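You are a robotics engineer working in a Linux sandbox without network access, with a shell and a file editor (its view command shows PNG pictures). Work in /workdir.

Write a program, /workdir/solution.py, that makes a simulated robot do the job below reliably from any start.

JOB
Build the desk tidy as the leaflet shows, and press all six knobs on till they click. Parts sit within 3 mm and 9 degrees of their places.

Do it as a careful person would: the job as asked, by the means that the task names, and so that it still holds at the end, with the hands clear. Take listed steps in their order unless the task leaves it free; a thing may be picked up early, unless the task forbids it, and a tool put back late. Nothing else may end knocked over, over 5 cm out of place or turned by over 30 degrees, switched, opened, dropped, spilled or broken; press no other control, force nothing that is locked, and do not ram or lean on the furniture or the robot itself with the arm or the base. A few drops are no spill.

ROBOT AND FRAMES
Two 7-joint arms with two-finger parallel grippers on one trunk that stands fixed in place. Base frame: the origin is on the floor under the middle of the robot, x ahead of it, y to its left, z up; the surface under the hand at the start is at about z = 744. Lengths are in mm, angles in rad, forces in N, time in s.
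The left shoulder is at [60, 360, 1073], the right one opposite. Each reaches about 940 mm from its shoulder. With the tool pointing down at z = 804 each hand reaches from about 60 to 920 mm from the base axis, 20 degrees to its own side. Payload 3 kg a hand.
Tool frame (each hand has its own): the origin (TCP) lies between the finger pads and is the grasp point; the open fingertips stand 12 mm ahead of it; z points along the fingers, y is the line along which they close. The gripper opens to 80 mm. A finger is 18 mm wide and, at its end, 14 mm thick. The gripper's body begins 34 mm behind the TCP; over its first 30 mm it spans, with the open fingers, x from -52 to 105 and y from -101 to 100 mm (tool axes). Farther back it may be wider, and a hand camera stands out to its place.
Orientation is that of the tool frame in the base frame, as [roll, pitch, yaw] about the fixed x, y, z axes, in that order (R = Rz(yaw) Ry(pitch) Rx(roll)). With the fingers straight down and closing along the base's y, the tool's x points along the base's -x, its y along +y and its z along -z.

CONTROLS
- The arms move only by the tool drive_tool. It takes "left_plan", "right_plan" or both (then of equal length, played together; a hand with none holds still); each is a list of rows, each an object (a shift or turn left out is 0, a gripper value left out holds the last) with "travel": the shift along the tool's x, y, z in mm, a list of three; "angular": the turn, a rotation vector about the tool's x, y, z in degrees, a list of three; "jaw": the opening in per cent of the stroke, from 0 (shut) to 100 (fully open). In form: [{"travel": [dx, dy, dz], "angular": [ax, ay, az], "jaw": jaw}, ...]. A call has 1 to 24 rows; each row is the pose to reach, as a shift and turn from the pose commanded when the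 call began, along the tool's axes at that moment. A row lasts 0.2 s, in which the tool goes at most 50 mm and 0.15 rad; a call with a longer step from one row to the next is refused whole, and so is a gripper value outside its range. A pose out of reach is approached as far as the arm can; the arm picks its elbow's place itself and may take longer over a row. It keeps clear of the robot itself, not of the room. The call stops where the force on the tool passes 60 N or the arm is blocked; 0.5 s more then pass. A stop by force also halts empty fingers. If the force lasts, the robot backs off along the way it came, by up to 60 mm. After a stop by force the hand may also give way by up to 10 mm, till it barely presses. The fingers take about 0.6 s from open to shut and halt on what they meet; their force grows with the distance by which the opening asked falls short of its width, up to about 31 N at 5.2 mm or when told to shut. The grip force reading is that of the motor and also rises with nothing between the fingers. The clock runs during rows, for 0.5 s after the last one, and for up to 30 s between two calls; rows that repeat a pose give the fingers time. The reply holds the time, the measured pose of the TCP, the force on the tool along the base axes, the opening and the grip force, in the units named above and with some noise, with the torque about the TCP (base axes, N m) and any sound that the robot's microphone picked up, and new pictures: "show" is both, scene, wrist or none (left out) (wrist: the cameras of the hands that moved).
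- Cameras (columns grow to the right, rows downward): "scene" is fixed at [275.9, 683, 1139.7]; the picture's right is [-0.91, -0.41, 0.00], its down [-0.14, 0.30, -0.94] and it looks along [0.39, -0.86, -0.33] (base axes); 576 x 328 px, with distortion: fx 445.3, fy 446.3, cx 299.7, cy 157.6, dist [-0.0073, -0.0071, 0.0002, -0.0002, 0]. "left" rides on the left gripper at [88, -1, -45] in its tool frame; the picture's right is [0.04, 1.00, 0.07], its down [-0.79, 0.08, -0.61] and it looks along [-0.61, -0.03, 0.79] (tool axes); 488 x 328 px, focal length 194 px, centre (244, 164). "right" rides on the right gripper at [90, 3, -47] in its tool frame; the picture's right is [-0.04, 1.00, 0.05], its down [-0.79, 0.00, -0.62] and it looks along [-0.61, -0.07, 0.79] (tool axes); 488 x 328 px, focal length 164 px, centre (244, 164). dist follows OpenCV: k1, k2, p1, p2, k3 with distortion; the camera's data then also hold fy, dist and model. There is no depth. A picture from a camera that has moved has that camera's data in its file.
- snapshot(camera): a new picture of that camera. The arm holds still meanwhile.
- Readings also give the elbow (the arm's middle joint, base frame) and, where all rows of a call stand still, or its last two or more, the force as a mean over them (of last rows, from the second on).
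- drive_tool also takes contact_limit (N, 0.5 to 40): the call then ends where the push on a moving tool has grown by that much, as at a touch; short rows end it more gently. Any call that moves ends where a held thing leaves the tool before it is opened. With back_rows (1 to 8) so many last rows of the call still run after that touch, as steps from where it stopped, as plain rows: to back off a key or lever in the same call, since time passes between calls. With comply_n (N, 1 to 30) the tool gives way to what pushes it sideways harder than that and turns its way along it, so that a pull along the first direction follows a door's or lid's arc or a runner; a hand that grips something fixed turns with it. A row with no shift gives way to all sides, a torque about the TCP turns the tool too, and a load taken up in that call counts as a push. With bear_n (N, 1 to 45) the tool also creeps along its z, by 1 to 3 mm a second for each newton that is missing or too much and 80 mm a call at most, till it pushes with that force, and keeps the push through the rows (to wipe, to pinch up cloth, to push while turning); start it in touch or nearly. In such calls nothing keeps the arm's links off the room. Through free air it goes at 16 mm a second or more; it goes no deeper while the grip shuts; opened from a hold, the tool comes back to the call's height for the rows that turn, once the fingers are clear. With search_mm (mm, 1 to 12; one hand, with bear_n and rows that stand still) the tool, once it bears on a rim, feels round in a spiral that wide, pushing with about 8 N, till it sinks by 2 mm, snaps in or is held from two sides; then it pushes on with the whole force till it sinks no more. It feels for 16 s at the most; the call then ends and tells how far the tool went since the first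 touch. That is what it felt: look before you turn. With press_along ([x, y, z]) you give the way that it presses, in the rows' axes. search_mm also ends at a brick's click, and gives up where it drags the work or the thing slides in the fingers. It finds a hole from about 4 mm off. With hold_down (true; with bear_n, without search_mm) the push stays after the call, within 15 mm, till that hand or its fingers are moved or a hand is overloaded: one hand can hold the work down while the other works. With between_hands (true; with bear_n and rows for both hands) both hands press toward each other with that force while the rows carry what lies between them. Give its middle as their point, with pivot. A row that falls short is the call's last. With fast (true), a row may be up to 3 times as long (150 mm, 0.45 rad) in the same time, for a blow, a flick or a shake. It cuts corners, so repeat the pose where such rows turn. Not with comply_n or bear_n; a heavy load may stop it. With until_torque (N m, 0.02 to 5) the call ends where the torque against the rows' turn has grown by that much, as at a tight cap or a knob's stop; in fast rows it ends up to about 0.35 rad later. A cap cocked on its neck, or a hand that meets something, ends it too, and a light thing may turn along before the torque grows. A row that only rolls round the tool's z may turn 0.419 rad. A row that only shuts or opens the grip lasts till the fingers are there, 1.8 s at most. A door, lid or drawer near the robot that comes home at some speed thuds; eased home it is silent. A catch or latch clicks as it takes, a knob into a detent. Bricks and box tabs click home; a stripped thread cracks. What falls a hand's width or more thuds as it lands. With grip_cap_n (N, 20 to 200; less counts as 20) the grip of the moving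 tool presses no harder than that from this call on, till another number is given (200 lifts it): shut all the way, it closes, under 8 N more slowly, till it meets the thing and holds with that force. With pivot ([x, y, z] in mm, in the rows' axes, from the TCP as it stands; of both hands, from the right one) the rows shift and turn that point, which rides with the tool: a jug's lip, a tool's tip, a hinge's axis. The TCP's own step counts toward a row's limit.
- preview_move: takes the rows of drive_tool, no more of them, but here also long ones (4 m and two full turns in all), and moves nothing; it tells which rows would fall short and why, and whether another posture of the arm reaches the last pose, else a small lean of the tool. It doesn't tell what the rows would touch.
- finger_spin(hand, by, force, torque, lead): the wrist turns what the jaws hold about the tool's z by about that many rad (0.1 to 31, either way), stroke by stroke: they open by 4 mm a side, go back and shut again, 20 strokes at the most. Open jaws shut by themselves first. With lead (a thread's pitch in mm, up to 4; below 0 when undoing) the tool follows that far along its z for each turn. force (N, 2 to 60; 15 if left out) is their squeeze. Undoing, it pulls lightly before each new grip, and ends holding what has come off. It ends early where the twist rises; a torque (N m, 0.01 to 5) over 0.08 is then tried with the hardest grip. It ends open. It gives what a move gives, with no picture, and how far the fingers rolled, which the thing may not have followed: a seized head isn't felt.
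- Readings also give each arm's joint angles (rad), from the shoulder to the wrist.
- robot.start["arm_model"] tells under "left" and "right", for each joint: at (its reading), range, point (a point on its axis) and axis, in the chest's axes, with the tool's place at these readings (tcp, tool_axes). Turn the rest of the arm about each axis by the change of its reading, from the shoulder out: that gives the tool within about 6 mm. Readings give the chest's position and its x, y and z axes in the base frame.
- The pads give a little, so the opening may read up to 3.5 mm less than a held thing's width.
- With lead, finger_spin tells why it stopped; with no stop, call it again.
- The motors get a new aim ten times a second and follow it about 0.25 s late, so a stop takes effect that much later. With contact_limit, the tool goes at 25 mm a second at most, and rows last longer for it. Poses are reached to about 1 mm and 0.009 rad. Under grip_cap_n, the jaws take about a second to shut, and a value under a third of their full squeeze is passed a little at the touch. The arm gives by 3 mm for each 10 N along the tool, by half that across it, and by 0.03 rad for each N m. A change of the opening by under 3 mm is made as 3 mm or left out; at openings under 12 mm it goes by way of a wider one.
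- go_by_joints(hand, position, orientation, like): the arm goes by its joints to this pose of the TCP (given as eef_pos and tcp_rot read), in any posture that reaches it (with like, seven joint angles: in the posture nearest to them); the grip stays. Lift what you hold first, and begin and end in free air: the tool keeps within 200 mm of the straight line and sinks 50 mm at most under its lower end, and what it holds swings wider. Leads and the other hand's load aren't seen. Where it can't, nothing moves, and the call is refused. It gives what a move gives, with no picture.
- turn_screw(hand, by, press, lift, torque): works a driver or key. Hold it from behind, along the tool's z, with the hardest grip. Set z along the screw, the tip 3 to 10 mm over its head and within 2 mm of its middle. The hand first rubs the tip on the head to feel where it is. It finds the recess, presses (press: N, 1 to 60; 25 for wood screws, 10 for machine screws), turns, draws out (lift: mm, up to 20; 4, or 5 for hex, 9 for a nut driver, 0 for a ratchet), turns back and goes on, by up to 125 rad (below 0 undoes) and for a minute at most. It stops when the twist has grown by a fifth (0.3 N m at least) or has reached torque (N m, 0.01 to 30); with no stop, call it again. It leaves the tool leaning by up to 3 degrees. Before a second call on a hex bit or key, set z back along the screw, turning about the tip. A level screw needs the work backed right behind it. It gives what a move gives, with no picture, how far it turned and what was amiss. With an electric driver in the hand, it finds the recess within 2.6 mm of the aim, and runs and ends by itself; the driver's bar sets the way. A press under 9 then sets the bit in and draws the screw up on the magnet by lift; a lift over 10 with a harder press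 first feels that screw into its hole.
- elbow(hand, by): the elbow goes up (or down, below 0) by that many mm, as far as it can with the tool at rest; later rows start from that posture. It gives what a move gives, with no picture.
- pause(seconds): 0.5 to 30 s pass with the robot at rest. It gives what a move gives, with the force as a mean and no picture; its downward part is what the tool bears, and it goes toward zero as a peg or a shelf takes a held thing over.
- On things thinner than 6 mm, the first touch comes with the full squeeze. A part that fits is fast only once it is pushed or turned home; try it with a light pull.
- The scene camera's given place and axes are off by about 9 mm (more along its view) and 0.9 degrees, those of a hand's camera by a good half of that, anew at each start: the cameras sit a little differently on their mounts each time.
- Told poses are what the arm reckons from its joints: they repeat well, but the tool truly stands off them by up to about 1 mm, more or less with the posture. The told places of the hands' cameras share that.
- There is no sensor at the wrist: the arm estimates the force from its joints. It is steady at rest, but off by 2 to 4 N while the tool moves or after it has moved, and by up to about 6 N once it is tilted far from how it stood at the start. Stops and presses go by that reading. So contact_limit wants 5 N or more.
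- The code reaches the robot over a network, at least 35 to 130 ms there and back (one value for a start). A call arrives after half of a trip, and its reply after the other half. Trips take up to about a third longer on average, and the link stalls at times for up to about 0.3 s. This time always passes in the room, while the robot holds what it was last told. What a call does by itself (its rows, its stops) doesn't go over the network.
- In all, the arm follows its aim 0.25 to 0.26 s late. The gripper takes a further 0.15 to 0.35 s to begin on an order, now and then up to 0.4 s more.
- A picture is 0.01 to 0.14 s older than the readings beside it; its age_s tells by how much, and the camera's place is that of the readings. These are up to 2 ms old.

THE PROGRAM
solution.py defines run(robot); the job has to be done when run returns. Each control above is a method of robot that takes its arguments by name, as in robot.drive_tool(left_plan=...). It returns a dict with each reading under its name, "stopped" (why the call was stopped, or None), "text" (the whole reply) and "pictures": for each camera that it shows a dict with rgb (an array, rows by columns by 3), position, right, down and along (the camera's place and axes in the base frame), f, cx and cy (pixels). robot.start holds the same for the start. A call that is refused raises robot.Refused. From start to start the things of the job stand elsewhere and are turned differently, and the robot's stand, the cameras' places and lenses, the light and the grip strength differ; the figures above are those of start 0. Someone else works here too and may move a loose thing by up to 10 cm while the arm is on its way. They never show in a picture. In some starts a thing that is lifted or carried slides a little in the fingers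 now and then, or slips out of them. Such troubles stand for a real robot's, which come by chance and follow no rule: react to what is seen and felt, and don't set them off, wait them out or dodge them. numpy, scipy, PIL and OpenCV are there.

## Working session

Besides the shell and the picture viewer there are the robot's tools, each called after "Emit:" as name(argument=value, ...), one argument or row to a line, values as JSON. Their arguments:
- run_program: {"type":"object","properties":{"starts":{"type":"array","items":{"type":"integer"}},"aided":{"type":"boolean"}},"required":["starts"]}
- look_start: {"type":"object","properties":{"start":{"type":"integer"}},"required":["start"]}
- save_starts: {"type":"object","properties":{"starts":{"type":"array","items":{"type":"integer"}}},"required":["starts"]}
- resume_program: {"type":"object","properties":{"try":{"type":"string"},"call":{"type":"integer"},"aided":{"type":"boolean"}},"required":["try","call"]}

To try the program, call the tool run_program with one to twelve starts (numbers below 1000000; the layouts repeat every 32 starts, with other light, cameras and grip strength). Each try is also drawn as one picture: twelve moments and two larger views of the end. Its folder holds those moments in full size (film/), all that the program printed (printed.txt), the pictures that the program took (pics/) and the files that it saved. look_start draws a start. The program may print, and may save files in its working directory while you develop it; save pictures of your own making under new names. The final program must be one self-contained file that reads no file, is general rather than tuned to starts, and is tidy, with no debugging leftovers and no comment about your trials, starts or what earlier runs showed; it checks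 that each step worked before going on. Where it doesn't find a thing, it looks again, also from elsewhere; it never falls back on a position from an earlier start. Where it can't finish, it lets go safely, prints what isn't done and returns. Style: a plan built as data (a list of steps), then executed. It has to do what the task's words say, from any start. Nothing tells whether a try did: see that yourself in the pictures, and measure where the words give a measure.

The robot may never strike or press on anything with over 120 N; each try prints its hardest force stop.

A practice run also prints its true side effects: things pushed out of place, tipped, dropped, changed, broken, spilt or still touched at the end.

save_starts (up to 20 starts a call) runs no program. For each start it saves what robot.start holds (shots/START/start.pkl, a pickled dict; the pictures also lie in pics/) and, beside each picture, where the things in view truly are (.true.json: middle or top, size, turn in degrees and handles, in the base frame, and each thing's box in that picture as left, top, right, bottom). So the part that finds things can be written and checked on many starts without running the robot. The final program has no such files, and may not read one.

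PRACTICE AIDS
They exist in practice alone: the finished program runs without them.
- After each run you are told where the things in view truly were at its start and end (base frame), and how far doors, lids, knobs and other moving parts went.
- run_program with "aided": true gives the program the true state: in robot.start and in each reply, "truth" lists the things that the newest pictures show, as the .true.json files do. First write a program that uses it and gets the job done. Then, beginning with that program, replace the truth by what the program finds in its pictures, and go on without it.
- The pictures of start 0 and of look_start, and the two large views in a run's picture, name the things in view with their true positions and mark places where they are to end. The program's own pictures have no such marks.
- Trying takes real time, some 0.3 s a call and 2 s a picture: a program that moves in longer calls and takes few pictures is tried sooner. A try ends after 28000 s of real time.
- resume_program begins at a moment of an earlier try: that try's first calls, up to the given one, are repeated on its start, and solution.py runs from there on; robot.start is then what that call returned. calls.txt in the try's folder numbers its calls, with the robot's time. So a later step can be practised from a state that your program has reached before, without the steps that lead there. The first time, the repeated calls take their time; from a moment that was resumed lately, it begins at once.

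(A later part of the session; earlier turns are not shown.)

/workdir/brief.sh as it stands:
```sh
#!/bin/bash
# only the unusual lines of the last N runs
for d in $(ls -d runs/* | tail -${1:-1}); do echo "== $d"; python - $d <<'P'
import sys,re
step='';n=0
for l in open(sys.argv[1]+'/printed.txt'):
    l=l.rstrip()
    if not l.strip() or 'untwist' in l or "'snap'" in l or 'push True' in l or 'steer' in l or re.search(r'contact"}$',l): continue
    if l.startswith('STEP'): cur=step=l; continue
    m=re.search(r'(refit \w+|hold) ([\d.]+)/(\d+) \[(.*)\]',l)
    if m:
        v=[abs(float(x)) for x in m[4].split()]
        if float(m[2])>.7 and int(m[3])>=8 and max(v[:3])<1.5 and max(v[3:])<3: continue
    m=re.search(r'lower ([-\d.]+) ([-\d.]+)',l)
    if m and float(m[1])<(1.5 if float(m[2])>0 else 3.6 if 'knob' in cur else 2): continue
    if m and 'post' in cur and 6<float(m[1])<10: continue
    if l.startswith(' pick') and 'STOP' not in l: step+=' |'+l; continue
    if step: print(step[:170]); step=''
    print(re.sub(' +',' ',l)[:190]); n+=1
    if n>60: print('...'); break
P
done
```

```bash
cd /workdir && sed -i "s/    if l.startswith(' pick')/    if m and 'post' in cur and 6<float(m[1])<10: continue\n    if l.startswith(' pick')/; s/if l.startswith('STEP'): step=l;/if l.startswith('STEP'): cur=step=l;/; s/'knob' in step/'knob' in cur/" brief.sh; ./brief.sh 4
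```

```text
== runs/018_start128
 searched post missing 0 []
 searched teal missing 0 []
 searched yellow missing 0 []
 searched purple missing 0 []
 searched orange missing 0 []
 searched pink missing 0 []
 searched knob missing 0 []
scale 0.9339354025055375 kit [698.68 -66.01 753.95] {}
STEP 0 back middle post call 68 | pick left 5.0 [128, 113, 72] lean20 hd1 -> [85, 0, 84] lean20 hd0  t=101
 lower 16.5 66.1 [-1.49 -0.05 82.52] [-1.2 1.5 -0.8]
STEP 1 back left post call 109
 pick right 17.2 [168, -235, 7] lean-10 hd-179 -> [-72, 30, 17] lean-10 hd0 STOPOVER t=173
 SLID post true-believed in tool axes [-0.46 -0.26 0.9 ] tilt 95 90 after fit [-0.31 -0.29 0.36]
 SLID post true-believed in tool axes [-0.5 0.31 0.72] tilt 93 90 after fit [-0.19 0.17 -0.13]
 | pick right 7.8 [-142, 30, 17] lean-50 hd-180 -> [81, 70, 89] lean40 hd0  t=218
 lower 16.6 66.1 [-0.81 0.48 82.55] [ 0.7 0.4 -2.4]
STEP 6 left teal back panel call 266 | pick right 2.4 [-30, 189, 72] lean10 hd90 -> [85, 35, 81] lean9 hd89  t=410
 #271 kit 0.68/481 [ 3.07 -0.59 0.21]
 #277 kit 0.93/909 [-3.14 0.64 -0.17]
 SLID teal true-believed in tool axes [-0.59 -0.27 4.16] tilt 0 0 after fit [-0.65 -0.14 4.03]
 lower 20.8 56.3 [-0.58 -0.68 76.94] [ 1.2 -1.6 -1.3]
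 lower 5.2 -1.0 [-0.91 -0.7 3.99] [ 0.6 -1.1 -0.4]
 lower 5.3 -1.0 [-0.68 -1.14 4.12] [-0.6 -2.9 7.5]
left teal back panel: it jams on its way down
 SLID teal true-believed in tool axes [-0.45 -0.2 4.95] tilt 0 0 after fit [-0.33 -0.25 4.95]
 SLID teal true-believed in tool axes [ 0.11 -1.36 4.65] tilt 0 0 after fit [-0.07 -1.19 4.5 ]
 lower 5.5 -1.0 [ 0.14 -1.02 4.47] [-0.5 -2.7 5.7]
 lower 4.8 -1.0 [ 0.85 -1.65 3.75] [-0.9 -3.8 13.1]
left teal back panel: it jams on its way down
 SLID teal true-believed in tool axes [ 0.55 -1.2 3.65] tilt 0 0 after fit [ 0.66 -1.24 3.55]
 #307 kit 0.68/425 [0.6 2.19 0.03]
 SLID teal true-believed in tool axes [ 1.98 -1.13 9.67] tilt 2 0 after fit [ 1.94 -1.23 9.51]
 lower 4.8 6.1 [ 0.03 -0.41 10.75] [ 1. -0.9 0. ]
 lower 4.6 6.1 [-0.76 -0.34 10.57] [ 0.4 -0.1 -0.3]
 lower 4.6 6.1 [ 0.9 -0.15 10.55] [-0.7 -0.4 -0.5]
 lower 4.3 6.1 [ 0.59 0.35 10.14] [ 1.7 -2.1 3.8]
 lower 4.5 6.1 [-0.26 -0.94 10.45] [0.8 0.4 0.1]
 lower 4.4 6.1 [-1.53 -0.74 10.35] [-0.2 -0.2 -0.9]
 lower 4.2 6.1 [ 1.86 -0.32 10.15] [ 0.7 -0.7 -0.6]
left teal back panel: it does not go in
 SLID teal true-believed in tool axes [ 2.24 -0.98 10.14] tilt 1 0 after fit [ 2.26 -0.91 10.17]
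 SLID teal true-believed in tool axes [ 1.14 -0.22 9.79] tilt 1 0 after fit [ 1.15 -0.14 9.67]
 lower 4.3 6.1 [-0.08 -0.93 10.4 ] [ 0.4 -1.2 -1.2]
 lower 4.2 6.1 [-0.54 -0.61 10.3 ] [ 1.2 -2.2 0. ]
 lower 4.4 6.1 [ 1.33 -0.72 10.48] [ 1.1 -1.6 -0.6]
 lower 4.5 6.1 [ 0.06 0.61 10.57] [ 0.9 -0.3 -1. ]
 lower 4.2 6.1 [ 0.14 -1.06 10.3 ] [ 1.2 -1. 0.3]
 lower 4.2 6.1 [-1.42 -0.33 10.3 ] [ 0.2 -0.8 -0.5]
 lower 4.1 6.1 [ 1.61 -1.05 10. ] [ 1.3 -0.8 -0.4]
left teal back panel: it does not go in
 SLID teal true-believed in tool axes [ 1.27 -1.04 9.95] tilt 1 0 after fit [ 1.26 -1.03 9.89]
 SLID teal true-believed in tool axes [ 1.04 -0.73 8.71] tilt 1 0 after fit [ 0.99 -0.62 8.59]
 lower 3.7 6.1 [-0.24 -0.13 9.57] [ 1. -1. 0.8]
 lower 3.6 6.1 [-0.87 -1.16 9.47] [-0.1 -0.8 -0.5]
 lower 3.6 6.1 [ 0.94 -0.35 9.53] [ 1.3 -1.9 -1. ]
 lower 3.7 6.1 [-0.14 0.5 9.63] [ 1.2 0. -0.3]
 lower 3.5 6.1 [-0.02 -1.13 9.49] [-1.5 -2.1 3.9]
 lower 3.2 6.1 [-0.69 -0.4 9.22] [ 0.3 -0.6 0.2]
 lower 3.4 6.1 [ 1.74 -0.86 9.27] [ 0.9 -0.8 -0.7]
left teal back panel: it does not go in
 SLID teal true-believed in tool axes [ 0.77 -0.1 8.47] tilt 0 0 after fit [ 0.69 -0.2 8.45]
 SLID teal true-believed in tool axes [ 0.94 -0.37 8.59] tilt 1 0 after fit [ 0.78 -0.52 8.45]
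 lower 2.7 6.1 [-0.14 -0.23 8.71] [ 1.5 -1.2 -0.2]
 lower 2.7 6.1 [-0.39 -1.08 8.71] [-0.5 -1.4 -0.5]
 lower 2.4 6.1 [ 0.54 -0.56 8.46] [ 1.1 -1.3 2.1]
...
== runs/018_start130
 searched post missing 0 []
 searched teal missing 0 []
 searched yellow missing 0 []
 searched purple missing 0 []
 searched orange missing 0 []
 searched pink missing 0 []
 searched knob missing 0 []
scale 0.9600859516602223 kit [675.14 132.81 749.01] {}
STEP 0 back middle post call 68
 pick left 20.4 [160, 32, 12] lean-10 hd-168 -> [-118, -70, 17] lean-10 hd-180 STOPOVER t=102
 lower 2.0 -1.0 [-0.91 -0.01 0.01] [-2.6 1. 3.4]
STEP 1 back left post call 113
 pick right 13.5 [-119, -70, 17] lean20 hd0 -> [-87, -65, 74] lean-70 hd120 STOPOVER t=192
STEP 4 front right post call 218 | pick left 1.9 [-160, 263, 62] lean-9 hd-46 -> [15, -70, 84] lean-10 hd179  t=362
 #223 kit 0.75/454 [-2.53 0.37 0.08]
 #225 kit 0.76/140 [ 2.8 0.76 -0.07]
 #233 kit 0.71/1222 [-2.46 -0.92 -0.03]
STEP 5 front left post call 245 | pick left 1.6 [-132, -306, 72] lean0 hd19 -> [15, 70, 84] lean0 hd0  t=403
 lower 16.4 68.4 [-0.67 0.08 84.71] [-0.6 1.7 -1.2]
STEP 8 left yellow side panel call 318 | pick left 1.8 [30, 189, 55] lean0 hd-90 -> [50, 70, 64] lean0 hd179  t=515
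 #338 kit 0.68/1067 [-0.04 -0.09 -0.02]
STEP 9 right yellow side panel call 338 | pick right 4.0 [90, -190, 55] lean0 hd90 -> [50, -70, 64] lean0 hd0  t=548
 lower 16.4 58.4 [ 0.37 0.33 74.85] [-1.6 0.5 1.9]
 lower 15.0 58.4 [-1.35 0.16 73.45] [-0.9 -0.5 -0.1]
 lower 15.9 58.4 [ 0.84 -0.11 74.35] [-1.1 0.4 0.7]
 lower 15.4 58.4 [-0.29 1. 73.76] [-1.4 1.1 3. ]
 lower 15.2 58.4 [ 0.06 0.24 73.6 ] [0.4 1.3 2.4]
 lower 14.7 58.4 [-0.96 0.63 73.17] [-0.3 -0.4 1.3]
 lower 15.1 58.4 [ 0.73 -0.21 73.45] [-3.8 -0.8 2.1]
right yellow side panel: it does not go in
 #388 hold 0.56/33 [-0.33 -0.18 -0.13 0.12 -0.16 -0.37]
 SLID yellow true-believed in tool axes [-6.26 -0.21 -3.81] tilt 0 0 after fit [-6.03 -0.11 -3.68]
 SLID yellow true-believed in tool axes [-7.48 0.7 -2.96] tilt 0 0 after fit [-7.37 0.72 -2.86]
 lower 2.0 6.2 [ 0.87 -0.85 8.18] [-0.6 0.5 4.6]
 lower 8.4 -1.0 [ 0.21 -0.4 7.28] [-0.9 1.6 2.5]
 lower 7.9 -1.0 [-0.11 -0.84 6.5 ] [-3.1 -0.8 13.5]
right yellow side panel: it jams on its way down
 #406 hold 0.50/32 [-0.19 -0.18 -0.08 0.06 -0.04 -0.2 ]
 SLID yellow true-believed in tool axes [-10.16 0.31 -5.55] tilt 0 0 after fit [-10. 0.45 -5.47]
 SLID yellow true-believed in tool axes [-11.12 1.37 -5.22] tilt 0 0 after fit [-11.05 1.24 -5.11]
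 lower 7.0 -1.0 [-0.32 -0.88 5.91] [-0.4 2.5 0.6]
 lower 6.5 -1.0 [-0.24 -1.21 5.32] [-2.8 0.3 10.8]
right yellow side panel: it jams on its way down
 #418 hold 0.48/33 [-0.27 -0.1 -0.06 0.01 -0.11 -0. ]
 SLID yellow true-believed in tool axes [-12.68 0.75 -6.49] tilt 1 0 after fit [-12.48 0.84 -6.43]
 #421 hold 0.67/34 [-0.16 -0.08 -0.11 0.06 -0.05 -0.21]
 SLID yellow true-believed in tool axes [-13.58 0.52 -6.56] tilt 1 0 after fit [-13.45 0.56 -6.45]
 lower 5.4 -1.0 [ 0. -0.96 4.23] [-3.1 -1.6 7.1]
 lower 4.9 -1.0 [ 0.12 -2.07 3.57] [-6. -2.3 14.7]
right yellow side panel: it jams on its way down
 #430 hold 0.45/58 [-0.01 0.32 -0.05 0.04 -0.03 0. ]
 SLID yellow true-believed in tool axes [-14.93 1.07 -8.36] tilt 2 0 after fit [-14.94 0.73 -8.31]
 #433 hold 0.51/33 [-0.25 -0.4 0.02 0.09 -0.1 -0.29]
 SLID yellow true-believed in tool axes [-16.33 0.69 -7.43] tilt 2 0 after fit [-16.15 1.04 -7.45]
 lower 4.1 -1.0 [ 0.19 -0.73 2.9 ] [-2.4 -0.6 5.1]
 | pick right 4.1 [90, -191, 60] lean10 hd90 -> [50, -70, 69] lean10 hd0  t=681
 #452 hold 0.40/31 [-0.08 -0.01 -0.04 0.03 -0.07 -0.18]
 SLID yellow true-believed in tool axes [-6.7 -0.06 -5.27] tilt 18 0 after fit [-6.67 -0.08 -5.23]
 lower 13.3 58.4 [-0.28 -0.92 71.7 ] [-0.9 1.3 2.6]
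 lower 12.9 58.4 [-0.9 0.13 71.3 ] [-1. 1.1 0.4]
 lower 13.2 58.4 [ 0.71 0.2 71.6 ] [-0.4 -0.4 0.1]
 lower 12.7 58.4 [-0.32 1.09 71.1 ] [ 0. -0.3 2.6]
 lower 12.5 58.4 [ 0.13 -0.75 70.9 ] [ 0.5 -1.4 1.6]
 lower 11.8 58.4 [-1.19 0.25 70.2 ] [-0.6 0.9 2.4]
 lower 12.2 58.4 [ 0.42 0.33 70.6 ] [-0.2 0.7 2.9]
right yellow side panel: it does not go in
 #489 hold 0.50/31 [ 0.06 0.21 -0.15 0.02 -0. -0.09]
 SLID yellow true-believed in tool axes [-11.82 0.12 -8.13] tilt 19 0 after fit [-11.88 -0.11 -7.98]
...
== runs/018_start141
 searched post missing 0 []
 searched teal missing 0 []
 searched yellow missing 0 []
 searched purple missing 0 []
 searched orange missing 0 []
 searched pink missing 0 []
 searched knob missing 0 []
scale 0.9461724086851874 kit [609.88 37.77 759.01] {}
STEP 6 left teal back panel call 251 | pick right 1.6 [-30, 189, 72] lean0 hd90 -> [85, 35, 81] lean0 hd89  t=390
left teal back panel: the teal part cannot be reached: the hand met something
Traceback (most recent call last):
 File "solution.py", line 1767, in run
 save_state(b,'state_%d_%d.pkl'%(i,r.n)); print('STEP',i,st.name,'call',r.n); b.do(st)
 ~~~~^^^^
 File "solution.py", line 1683, in do
 if self.advance(step):
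 ~~~~~~~~~~~~^^^^^^
 File "solution.py", line 1669, in advance
 self.search(step.kind)
 ~~~~~~~~~~~^^^^^^^^^^^
 File "solution.py", line 1729, in g
 c=before(s,*a,**k) if before else None; r=f(s,*a,**k)
 ~^^^^^^^^^^
 File "solution.py", line 1428, in search
 scene.find_loose(kind, views)
 ~~~~~~~~~~~~~~~~^^^^^^^^^^^^^
 File "solution.py", line 1056, in find_loose
 finders = {"post": (standing_posts, lying_posts), "knob": (loose_knobs,)}[kind]
 ~~~~~~~~~~~~~~~~~~~~~~~~~~~~~~~~~~~~~~~~~~~~~~~~~~~~~~~~~~~~~~~^^^^^^
KeyError: 'teal'
== runs/018_start155
 searched post missing 0 []
 searched teal missing 0 []
 searched yellow missing 0 []
 searched purple missing 0 []
 searched orange missing 0 []
 searched pink missing 0 []
 searched knob missing 0 []
scale 0.9818226351222632 kit [677.96 -24.04 741.13] {}
STEP 8 left yellow side panel call 259 | pick left 2.0 [-90, 190, 56] lean0 hd-90 -> [50, 70, 65] lean0 hd0  t=421
 #287 refit yellow 0.93/61 [ 0.33 0.48 -2.19 0.04]
STEP 13 right pink front panel call 398 | pick right 3.9 [90, -190, 50] lean0 hd90 -> [15, -35, 64] lean0 hd89  t=636
 #408 refit post 0.95/73 [-0.21 -0.53 -0. -3.79]
STEP 14 back middle knob call 418 | pick right 3.3 [3, -135, 15] lean14 hd86 -> [85, 0, 107] lean14 hd89  t=668
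 #428 hold 0.55/22 [ 0.63 0.05 -0.26 -0.01 -0.44 0.01]
STEP 18 front right knob call 533 | pick right 6.4 [-197, 64, 7] lean-39 hd25 -> [15, -74, 104] lean44 hd89  t=829
 lower 2.5 5.1 [0.42 0.17 7.5 ] [0.8 0.5 4.3]
STEP 19 front left knob call 568 | pick right 2.6 [-132, 250, 13] lean0 hd25 -> [15, 70, 105] lean0 hd0  t=880
 #573 kit 0.94/404 [-0.26 -1.05 0.4 ]
 lower 4.2 5.1 [0.75 0.73 9.27] [-0.7 -1.3 6.1]
 lower 2.7 5.1 [-1.1 -0.27 7.79] [ 0.7 -0.7 -1.2]
 lower 4.1 5.1 [1.21 0.29 9.19] [0.9 0. 0.2]
 lower 4.2 5.1 [0.66 2.37 9.28] [1. 0.7 0.5]
ALL DONE
```

```bash
cd /workdir && ls && wc -l src/*.py
```

```text
ba.py
brief.sh
build.py
c1
cal
cal_all.py
dev.py
ed.py
kits.py
lastlog.sh
lg.py
lib0.py
m10.py
m11.py
m12.py
m13.py
m14.py
m15.py
m16.py
m17.py
m18.py
m19.py
m2.py
m20.py
m21.py
m22.py
m23.py
m24.py
m3.py
m4.py
m5.py
m6.py
m7.py
m8.py
m9.py
meas.py
mk.sh
mont.py
pics
runs
shots
solution.py
src
start0
surv.py
t_collect.py
t_common.py
t_elbow.py
t_knob.py
t_knob2.py
t_main.py
t_show.py
up.py
v
  149 src/10_geometry.py
  207 src/20_shapes.py
  205 src/30_fit.py
  175 src/40_arms.py
  338 src/50_find.py
  240 src/60_plan.py
   33 src/70_steps.py
  347 src/80_build.py
 1694 total
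```

```bash
cd /workdir && cat src/10_geometry.py src/20_shapes.py src/30_fit.py
```

```text
"""Builds the desk tidy: six posts, eight panels and six knobs, in the leaflet's order.

The hand cameras are calibrated on the kit itself, every part is located by fitting its
edges in the pictures, and each grasp is chosen by checking reach and clearance.
Lengths are in mm, poses are 4x4 matrices in the robot's base frame.
"""
import itertools
import re
from dataclasses import dataclass, field
from functools import cached_property, partial

import cv2
import numpy as np
from numpy.linalg import inv as inverse
from scipy import ndimage
from scipy.optimize import differential_evolution, linear_sum_assignment
from scipy.spatial import ConvexHull
from scipy.spatial.transform import Rotation

# ---------------------------------------------------------------- poses and boxes

X, Y, Z = np.eye(3)
HANDS = ("left", "right")
SIDE = {"left": 1, "right": -1}
OTHER = {"left": "right", "right": "left"}


class Trouble(Exception):
    """A step did not work out; the message says what was seen or felt."""


class Impasse(Exception):
    """Trying again would not help; the message says why."""


def shift(x=0.0, y=0.0, z=0.0):
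    pose = np.eye(4)
    pose[:3, 3] = x, y, z
    return pose


def motion(travel, rotation):
    """The pose with this shift and this rotation vector (rad)."""
    pose = shift(*travel)
    pose[:3, :3] = cv2.Rodrigues(np.asarray(rotation, float))[0]
    return pose


def turn(axis, degrees):
    return motion((0, 0, 0), np.asarray(axis) * np.radians(degrees))


def moved(pose, points):
    return np.asarray(points, float) @ pose[:3, :3].T + pose[:3, 3]


def nudged(pose, change):
    """The pose shifted by change[:3] and turned by change[3:6] about its origin, in base axes."""
    result = motion(pose[:3, 3] + change[:3], change[3:6])
    result[:3, :3] = result[:3, :3] @ pose[:3, :3]
    return result


def rotation_of(pose):
    return Rotation.from_matrix(pose[:3, :3]).as_rotvec()


def difference(goal, pose):
    """The change that nudges pose to goal."""
    return np.r_[goal[:3, 3] - pose[:3, 3], rotation_of(goal @ inverse(pose))]


def length(vectors):
    return np.sqrt(np.square(vectors).sum(-1))


def unit(vectors):
    vectors = np.asarray(vectors, float)
    return vectors / (length(vectors)[..., None] + 1e-12)


def dot(a, b):
    return (a * b).sum(-1)


def cross(a, b):
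    return a[..., [1, 2, 0]] * b[..., [2, 0, 1]] - a[..., [2, 0, 1]] * b[..., [1, 2, 0]]


def degrees_between(a, b):
    return np.degrees(np.arccos(np.clip(dot(unit(a), unit(b)), -1, 1)))


def along(position, axis):
    """A pose with its z on this axis and its y level."""
    z = unit(axis)
    y = unit(cross(Z, z)) if abs(z[2]) < 0.9999 else Y
    pose = shift(*position)
    pose[:3, :3] = np.c_[unit(cross(y, z)), cross(z, unit(cross(y, z))), z]
    return pose


def box(xs, ys, zs, pose=np.eye(4)):
    """An oriented box as five rows: its middle, its three axes and its half sizes."""
    spans = np.array([xs, ys, zs], float)
    return np.vstack([moved(pose, spans.mean(1)), pose[:3, :3].T, np.ptp(spans, axis=1) / 2])


def moved_boxes(pose, boxes):
    """The boxes at one pose, or at each of a stack of poses."""
    result = boxes @ np.swapaxes(pose[..., None, :3, :3], -1, -2)
    result[..., 0, :] += pose[..., None, :3, 3]
    result[..., 4, :] = boxes[:, 4]
    return result


def corners(one_box):
    signs = np.array(list(itertools.product((-1, 1), repeat=3)))
    return one_box[0] + (signs * one_box[4]) @ one_box[1:4]


def extents(boxes):
    """How far each box reaches from its middle along the base's axes."""
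    return np.einsum("nij,ni->nj", abs(boxes[:, 1:4]), boxes[:, 4])


def lowest(boxes):
    return (boxes[:, 0] - extents(boxes))[:, 2].min()


def gaps(first, second, enough):
    """For each first box, the gap to the nearest second one, by separating axes; below 0 they overlap."""
    apart = abs(first[:, None, 0] - second[None, :, 0]) - extents(first)[:, None] - extents(second)[None]
    i, j = np.nonzero((apart[..., 0] < enough) & (apart[..., 1] < enough) & (apart[..., 2] < enough))
    a, b = first[i], second[j]
    skew = cross(a[:, 1:4, None], b[:, None, 1:4]).reshape(-1, 9, 3) + 1e-6 * Z
    axes = np.concatenate([a[:, 1:4], b[:, 1:4], unit(skew), unit(a[:, :1] - b[:, :1] + 1e-6)], 1)
    spans = abs(axes @ (a[:, 0] - b[:, 0])[:, :, None])
    for boxes in (a, b):
        spans -= abs(axes @ boxes[:, 1:4].transpose(0, 2, 1)) @ boxes[:, 4, :, None]
    result = np.full(len(first), float(enough))
    np.minimum.at(result, i, spans[..., 0].max(1))
    return result


def clearance(first, second, enough=30.0):
    return gaps(first, second, enough).min()


# ---------------------------------------------------------------- the kit's shapes
# Sizes are those of a kit of scale 1. The kit's frame lies in the middle of the mat's top,
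# with x toward the leaflet. A panel's frame lies in the middle of its lower edge, with y
# across its faces; those of a post and a knob lie in their middles, with z along the hole.

MAT_X, MAT_Y, MAT_THICKNESS = 144.5, 329.1, 10.5
BASE_X, BASE_TOP, PITCH = 50.0, 11.7, 70.0
ROD_SHOULDER, ROD_TIP = 89.7, 101.7
RODS = [(BASE_X + i * PITCH / 2, j * PITCH) for i in (1, -1) for j in (0, 1, -1)]
RACK_Y, RACK_TOP, RACK_FLOOR = 190.0, 15.7, 2.7
RACK_SLOTS = [(x, y) for y in (RACK_Y, -RACK_Y) for x in (-90, -30, 30, 90)]
LEVELS = (-MAT_THICKNESS, -0.4, RACK_FLOOR, BASE_TOP, RACK_TOP)
POST_WIDTH, POST_LENGTH = 22.0, 79.6
KNOB_WIDTH, KNOB_HEIGHT = 22.0, 17.0
KNOB_PROFILE = [(9.5, -8.4), (10.8, -7.1), (10.8, 1.8), (10.35, 4.5), (9.1, 6.6), (7.0, 7.9), (3.0, 8.4)]
KNOB_HOLE = 2.8
PANEL_THICKNESS, TAB = 4.0, 9.0
LEAFLET_LEAN = 30.0
LEAFLET_LINES = np.array([-1.58, -1.5, -0.5, 0.5, 1.5, 1.58])


def arched(side, middle):
    arch = [(28 * t, middle - (middle - side) * t * t) for t in np.linspace(1, -1, 7)]
    return [(-28, 0), (28, 0)] + arch


PANEL_OUTLINES = {
    "teal": arched(70, 76),
    "yellow": [(-28, 0), (28, 0), (28, 74), (-28, 44)],
    "orange": arched(56, 62),
    "pink": arched(40, 46),
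    "purple": [(-18, 0), (18, 0), (18, TAB), (30, TAB), (30, 51), (21, 60), (-21, 60), (-30, 51),
               (-30, TAB), (-18, TAB)],
}

# Colours as the logarithms of red over green and of blue over green.
COLOURS = {"teal": (-0.76, 0.08), "yellow": (0.2, -0.87), "orange": (0.56, -0.47),
           "pink": (0.65, 0.35), "purple": (0.33, 0.62), "knob": (0.97, 0.58)}
GROOVED = ("teal", "yellow", "orange", "pink")
STOCK = {"post": 6, "teal": 2, "yellow": 2, "purple": 1, "orange": 1, "pink": 2, "knob": 6}


class Shape:
    """Points on a body's edges, the convex solids that hide things, and boxes for clearance.

    A row of `marks` holds a point, the edge's direction, the normals of its two faces, and
    the widths of these faces.
    """

    def __init__(self, marks=(), solids=(), boxes=()):
        self.marks = np.array(marks, float).reshape(-1, 5, 3)
        self.solids = [np.array(solid, float) for solid in solids]
        self.boxes = np.array(boxes, float).reshape(-1, 5, 3)
        self.planes = [np.unique(ConvexHull(s).equations.round(5), axis=0) for s in self.solids]

    def __add__(self, other):
        return Shape(np.r_[self.marks, other.marks], self.solids + other.solids,
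                     np.r_[self.boxes, other.boxes])

    def placed(self, pose):
        return Shape(moved_boxes(pose, self.marks), [moved(pose, s) for s in self.solids],
                     moved_boxes(pose, self.boxes))

    def scaled(self, scale):
        factors = np.array([scale, 1, 1, 1, scale])[:, None]
        return Shape(self.marks * factors, [s * scale for s in self.solids], self.boxes * factors)

    def hides(self, eye, points):
        """Which of the points this shape hides from the eye, all in the shape's frame."""
        hidden = np.zeros(len(points), bool)
        rays = unit(eye - points)
        for solid, planes in zip(self.solids, self.planes):
            middle = solid.mean(0)
            miss = np.square(eye - middle).sum() - np.square(rays @ (eye - middle))
            near = np.flatnonzero(miss < np.square(solid - middle).sum(1).max())
            if len(near):
                slope = rays[near] @ planes[:, :3].T + 1e-9
                reach = -(points[near] @ planes[:, :3].T + planes[:, 3] + 0.1) / slope
                enter = np.where(slope < 0, reach, 0).max(1).clip(0.5)
                leave = np.where(slope > 0, reach, np.inf).min(1)
                hidden[near] |= enter < np.minimum(leave, length(eye - points[near]))
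        return hidden


def edge(start, end, normals, widths, spacing):
    start, end = np.array(start, float), np.array(end, float)
    count = max(1, int(length(end - start) / spacing) - 1)
    return [[start + (end - start) * (i + 1) / (count + 1), unit(end - start), *normals,
             (*widths, 0)] for i in range(count)]


def prism_marks(outline, low, high, spacing, foot=True):
    """Edge points of an upright prism over an anticlockwise outline."""
    ring = np.c_[np.array(outline, float), np.zeros(len(outline))]
    sides = np.roll(ring, -1, 0) - ring
    normals, widths = unit(np.cross(sides, Z)), length(sides)
    marks = []
    for i, corner in enumerate(ring):
        for height, normal in [(high, Z), (low, -Z)][:1 + foot]:
            marks += edge(corner + height * Z, corner + sides[i] + height * Z, (normals[i], normal),
                          (high - low, 20), spacing)
        if cross(normals[i - 1], normals[i])[2] > 0.5 and high - low > spacing:
            marks += edge(corner + low * Z, corner + high * Z, (normals[i - 1], normals[i]),
                          (widths[i - 1], widths[i]), 1.5 * spacing)
    return marks


def block(xs, ys, zs, spacing=None, foot=True):
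    """A cuboid; with no spacing it only hides things and stands in the way."""
    outline = [(xs[0], ys[0]), (xs[1], ys[0]), (xs[1], ys[1]), (xs[0], ys[1])]
    marks = prism_marks(outline, *zs, spacing, foot) if spacing else []
    return Shape(marks, [corners(box(xs, ys, zs))], [box(xs, ys, zs)])


def around(middle, half):
    return middle - half, middle + half


def post_shape():
    half, lip, floor, bore, end = POST_WIDTH / 2, 2.6, 6.5, 3.5, POST_LENGTH / 2
    side = [(half, -half), (half, -lip), (floor, -lip), (floor, lip), (half, lip)]
    quarters = [turn(Z, 90 * i) for i in range(4)]
    outline = np.vstack([side @ quarter[:2, :2].T for quarter in quarters])
    mouth = Shape(block(around(0, bore), around(0, bore), (end - 1, end), 2, False).marks)
    mouth.marks[:, 2] = Z
    solids = [corners(box((lip, half), (lip, half), (-end, end), quarter)) for quarter in quarters]
    solids.append(corners(box(around(0, floor), around(0, floor), (-end, end))))
    body = Shape(prism_marks(outline, -end, end, 2.5), solids,
                 [box(around(0, half), around(0, half), (-end, end))])
    return body + mouth + mouth.placed(turn(X, 180))


def panel_shape(outline):
    half = PANEL_THICKNESS / 2
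    ring = np.array(outline, float)
    solid = [(x, y, z) for x, y in ring for z in (-half, half)]
    top = ring[ring[:, 1] > 20][::-1]
    cuts = np.linspace(ring[:, 0].min(), ring[:, 0].max(), 5)
    boxes = [box(span, (0, np.interp(span, *top.T).max()), (-half, half)) for span in zip(cuts, cuts[1:])]
    return Shape(prism_marks(ring, -half, half, 2.5), [solid], boxes).placed(turn(X, 90))


def knob_shape():
    angles = np.linspace(0, 2 * np.pi, 12, endpoint=False)
    solid = [(r * np.cos(a), r * np.sin(a), z) for r, z in KNOB_PROFILE for a in angles]
    half = KNOB_WIDTH / 2
    boxes = [box(around(0, half), around(0, 0.42 * half), around(0, KNOB_HEIGHT / 2), turn(Z, a))
             for a in (0, 45, 90, 135)]
    return Shape([], [solid], boxes)


def mat_shape():
    """The mat with its two racks and its pegs."""
    shape = block(around(0, MAT_X), around(0, MAT_Y), (-MAT_THICKNESS, 0), 12, False)
    for side in (1, -1):
        shape += block(around(0, 104.7), around(side * RACK_Y, 36), (0, RACK_TOP), 8)
        for x in (-75, 0, 75):
            shape += block(around(x, 2.5), around(side * 284, 2.5), (0, 13))
    return shape


def base_shape():
    """The tidy's base with its slot and its six rods."""
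    shape = block(around(BASE_X, 57), around(0, 92), (0, BASE_TOP), 5, False)
    slot = block(around(BASE_X, 2.2), around(-PITCH / 2, 18.6), (BASE_TOP - 1, BASE_TOP), 3, False).marks
    slot[:, 2] = Z
    shape += Shape(slot, [], [box(around(BASE_X, 63), around(0, 98), (0, 7))])
    for x, y in RODS:
        rod = block(around(x, 2.9), around(y, 2.9), (BASE_TOP, ROD_TIP), 2.5, False)
        shape += Shape(rod.marks[rod.marks[:, 0, 2] < ROD_SHOULDER - 1], rod.solids, rod.boxes)
    return shape


FINGER = (block((-9, 9), (0, 14), (-7, 12)) + block((-11, 11), (11, 26.5), (-35, -23.5))
          + block((-10, 10), (-12, 0), (-22, 0)).placed(shift(0, 14, -5.5) @ turn(X, 34.5)))
BETWEEN_PADS = np.array([box((-9, 9), (-50, 50), (-7, 12))])
PALM = block((-21, 21), (-102, 102), (-72, -33))
WRIST = np.array([
    box((-21, 21), (-102, 102), (-100, -34)),
    box((-32, 32), (-102, 102), (-115, -75)),
    box((-53, -20), (-18, 18), (-82, -44)),
    box((-46, 46), (-46, 46), (-260, -100)),
    box((-85, 0), (0, 85), (-150, -105)),
])
CAMERA_BODY = np.array([box((-14, 14), (-14, 14), (-31, -2))])


@dataclass(eq=False)
class Thing:
    kind: str
    shape: Shape
    pose: np.ndarray
    built_in: bool = False

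    @property
    def position(self):
        return self.pose[:3, 3]

    @property
    def middle(self):
        return self.boxes[:, 0].mean(0)

    @property
    def boxes(self):
        return moved_boxes(self.pose, self.shape.boxes)


# ---------------------------------------------------------------- fitting shapes to pictures


@dataclass(eq=False)
class Lens:
    """How a hand camera truly sits against its told place."""
    error: np.ndarray = field(default_factory=lambda: np.eye(4))


class View:
    """One picture of a hand camera, with the fingers that stand in it."""

    def __init__(self, picture, hand, lens, tool, gap):
        self.hand, self.lens, self.tool = hand, lens, tool
        self.told = shift(*picture["position"])
        axes = np.c_[picture["right"], picture["down"], picture["along"]]
        self.told[:3, :3] = Rotation.from_matrix(axes).as_matrix()
        self.inner = np.array([[picture["f"], 0, picture["cx"] - 0.5],
                               [0, picture.get("fy", picture["f"]), picture["cy"] - 0.5], [0, 0, 1]])
        self.rgb = np.asarray(picture["rgb"], np.float32)
        if picture.get("dist") is not None:
            self.rgb = cv2.undistort(self.rgb, self.inner, np.asarray(picture["dist"], float))
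        self.gripper = [Thing("finger", FINGER, tool @ turn(Z, a) @ shift(y=gap / 2 - 1, z=1)) for a in (0, 180)]
        self.gripper.append(Thing("palm", PALM, tool))

    @property
    def camera(self):
        return self.told @ self.lens.error

    def move(self, change):
        self.told, self.tool = change @ self.told, change @ self.tool
        for thing in self.gripper:
            thing.pose = change @ thing.pose

    def matrix(self, camera=None):
        """The 3x4 projection, with the calibrated camera or a trial one."""
        return self.inner @ inverse(self.camera if camera is None else camera)[:3]

    def shows(self, points, things=()):
        """Which points lie in the picture and behind neither the things nor the fingers."""
        pixels, depth = project(self.matrix(), points)
        seen = (depth > 20) & (pixels > 3).all(1) & (pixels < np.array(self.rgb.shape[1::-1]) - 4).all(1)
        eye = self.camera[:3, 3]
        for thing in [*self.gripper, *things]:
            back = inverse(thing.pose)
            seen[seen] = ~thing.shape.hides(moved(back, eye), moved(back, points[seen]))
        return seen

    @cached_property
    def layers(self):
        """For each pixel: how much whiter it is than its surroundings, its colour, and its weight."""
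        free = np.ones(self.rgb.shape[:2], np.float32)
        for thing in self.gripper:
            for solid in thing.shape.solids:
                pixels = project(self.matrix() @ thing.pose, solid)[0].clip(-3000, 3000)
                cv2.fillConvexPoly(free, cv2.convexHull(pixels.round().astype(np.int32)), 0)
        weight = cv2.blur(cv2.erode(free, np.ones((7, 7)), borderValue=0), (7, 7))
        logs = np.log(self.rgb + 10)
        white = logs.min(2) - cv2.GaussianBlur(logs.min(2), (0, 0), 15)
        return np.dstack([white, logs[..., ::2] - logs[..., 1:2], weight])

    def layers_at(self, points):
        return sample(self.layers, project(self.matrix().astype(np.float32), points)[0])


def project(matrix, points):
    rays = points @ matrix[:, :3].T + matrix[:, 3]
    return rays[..., :2] / np.maximum(rays[..., 2:], 1e-3), rays[..., 2]


def sample(image, pixels, outside=0.0, smooth=cv2.INTER_LINEAR):
    """The image's values at a two-dimensional array of pixel places."""
    return cv2.remap(image, pixels.astype(np.float32), None, smooth, borderValue=(outside,) * 4)


def knob_outline(eye, scale):
    """Points and directions of a knob's outline and hole as seen from the eye, in the knob's frame."""
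    angles = np.linspace(0, 2 * np.pi, 40, endpoint=False)
    cloud = scale * np.vstack([np.c_[r * np.cos(angles), r * np.sin(angles), np.full(40, z)]
                               for r, z in KNOB_PROFILE])
    seen = moved(inverse(along(eye, -eye)), cloud)
    flat = seen[:, :2] / seen[:, 2:]
    ring = ConvexHull(flat).vertices
    ring = np.r_[ring, ring[0]]
    run = np.r_[0, np.cumsum(length(np.diff(flat[ring], axis=0)))]
    stations = (np.arange(40) + 0.5) / 40 * run[-1]
    points = np.array([np.interp(stations, run, cloud[ring, k]) for k in range(3)]).T
    directions = unit(np.diff(cloud[ring], axis=0))[np.searchsorted(run, stations) - 1]
    if unit(eye)[2] < -0.6:
        circle = np.c_[np.cos(angles), np.sin(angles), 0 * angles][::4]
        points = np.r_[points, scale * (KNOB_HOLE * circle - KNOB_HEIGHT / 2 * Z)]
        directions = np.r_[directions, np.cross(Z, circle)]
    return points, directions


def visible_marks(view, thing, others):
    """The thing's edge points and directions (in its own frame) that the view shows cleanly."""
    eye = moved(inverse(thing.pose), view.camera[:3, 3])
    if thing.kind == "knob":
        points, directions = knob_outline(eye, 2 * thing.shape.boxes[0, 4, 2] / KNOB_HEIGHT)
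    else:
        marks = thing.shape.marks
        rays = eye - marks[:, 0]
        facing = np.einsum("nij,nj->ni", marks[:, 2:4], unit(rays))
        breadth = facing * marks[:, 4, :2] * (view.inner[0, 0] / length(rays))[:, None]
        keep = (facing > 0.02).any(1) & ~((breadth > 0.3) & (breadth < 1.8)).any(1)
        keep[keep] = ~thing.shape.hides(eye, marks[keep, 0])
        points, directions = marks[keep, 0], marks[keep, 1]
    seen = view.shows(moved(thing.pose, points), [other for other in others if other is not thing])
    return points[seen], directions[seen]


def find_edges(view, matrix, points, directions, radius):
    """For each edge point: the nearby edge in the picture, its normal, and its contrast."""
    pixels = project(matrix, points)[0]
    tangents = unit(project(matrix, points + 0.5 * directions)[0] - pixels)
    normals = tangents[:, ::-1] * [1, -1]
    offsets = np.arange(-radius - 1, radius + 1.01, 0.5)
    line = pixels[:, None] + offsets[:, None] * normals[:, None]
    profile = sum(sample(view.rgb, line + k * tangents[:, None], smooth=cv2.INTER_CUBIC) for k in (-1, 0, 1)) / 3
    slope = length(profile[:, 2:] - profile[:, :-2])
    before, here, after = slope[:, :-2], slope[:, 1:-1], slope[:, 2:]
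    offsets = offsets[2:-2]
    merit = ((here >= before) & (here > after)) * here * np.exp(-1.5 * np.square(offsets / radius))
    best = np.arange(len(points)), merit.argmax(1)
    bend = np.minimum(before[best] - 2 * here[best] + after[best], -1e-6)
    found = offsets[best[1]] + np.clip(0.25 * (before[best] - after[best]) / bend, -0.25, 0.25)
    return pixels + found[:, None] * normals, normals, here[best] * (merit[best] > 0)


@dataclass
class Fit:
    values: np.ndarray
    spread: np.ndarray
    agreement: float
    count: int


def fit_edges(sights, model, sigmas, radii):
    """Finds the values for which model(values), one projection for each sight, meets the pictures.

    A sight is (view, points, directions); sigmas say how far each value may be from zero,
    and radii how many pixels around each edge are searched in each round.
    """
    sigmas = np.asarray(sigmas, float)
    values, steps = np.zeros(len(sigmas)), np.diag(sigmas * 1e-3)
    used = [i for i, sight in enumerate(sights) if len(sight[1])]
    normal, agreeing = np.diag(sigmas ** -2.0), 0
    for radius in radii:
        matrices = np.array(model(values))
        edges = {i: find_edges(sights[i][0], matrices[i], *sights[i][1:], radius) for i in used}
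        slopes = np.array([(np.array(model(values + step)) - matrices) / step.sum() for step in steps])
        for tolerance in (radius / 2, radius / 3, radius / 5):
            normal, pull, agreeing = np.diag(sigmas ** -2.0), -values / sigmas ** 2, 0
            matrices = model(values)
            for i in used:
                points, (targets, normals, contrast) = sights[i][1], edges[i]
                pixels, depth = project(matrices[i], points)
                miss = ((pixels - targets) * normals).sum(1)
                weight = np.clip((contrast - 3) / 15, 0, 1) / np.square(1 + np.square(miss / tolerance) / 2) * 4
                by_ray = np.c_[normals, -(normals * pixels).sum(1)] / depth[:, None]
                by_matrix = by_ray[:, :, None] * np.c_[points, np.ones(len(points))][:, None]
                jacobian = by_matrix.reshape(-1, 12) @ slopes[:, i].reshape(-1, 12).T
                normal += jacobian.T @ (jacobian * weight[:, None])
                pull -= jacobian.T @ (weight * miss)
                agreeing += (np.clip((contrast - 3) / 6, 0, 1) * (abs(miss) < 0.7)).sum()
            values = values + np.linalg.solve(normal, pull)
    count = sum(len(sight[1]) for sight in sights)
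    return Fit(values, np.sqrt(np.diag(np.linalg.inv(normal))), agreeing / max(count, 1), count)


def fit_thing(thing, views, others, sigmas, radii=(3, 2, 1.5), frame=None):
    """Moves the thing, along and about its own axes or the frame's, to where the views show it."""
    frame = thing.pose if frame is None else frame
    within = inverse(frame) @ thing.pose
    sights = [(view, *visible_marks(view, thing, others)) for view in views]
    matrices = np.array([view.matrix() @ frame for view in views]).reshape(-1, 3, 4)
    fit = fit_edges(sights, lambda v: matrices @ (motion(v[:3], v[3:]) @ within), sigmas, radii)
    thing.pose = frame @ motion(fit.values[:3], fit.values[3:]) @ within
    return fit


def register(view, anchors, others, radii=(2.5, 1.5, 1.5), slides=((0, 0),)):
    """Corrects the view's told pose by the anchors, which may have slid together on the table.

    The fit starts from each of the slides in turn; it returns the slide found and its fit.
    """
    marks = [(thing.pose, *visible_marks(view, thing, others)) for thing in anchors]
    points = np.vstack([moved(pose, places) for pose, places, _ in marks])
    directions = np.vstack([ways @ pose[:3, :3].T for pose, _, ways in marks])
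    mount, pivot, found = inverse(view.tool) @ view.camera, anchors[0].pose, []
    for x, y in slides:
        def slide(values):
            return pivot @ motion((x + values[6], y + values[7], 0), values[8] * Z) @ inverse(pivot)

        fit = fit_edges([(view, points, directions)], lambda v: [view.matrix(nudged(view.tool, v) @ mount) @ slide(v)],
                        [0.5] * 3 + [0.002] * 3 + [0.7, 0.7, 0.003], radii)
        found.append((slide(fit.values), fit))
        if fit.agreement > 0.72:
            break
    change, fit = max(found, key=lambda result: result[1].agreement)
    view.move(nudged(view.tool, fit.values) @ inverse(view.tool))
    return change, fit
```

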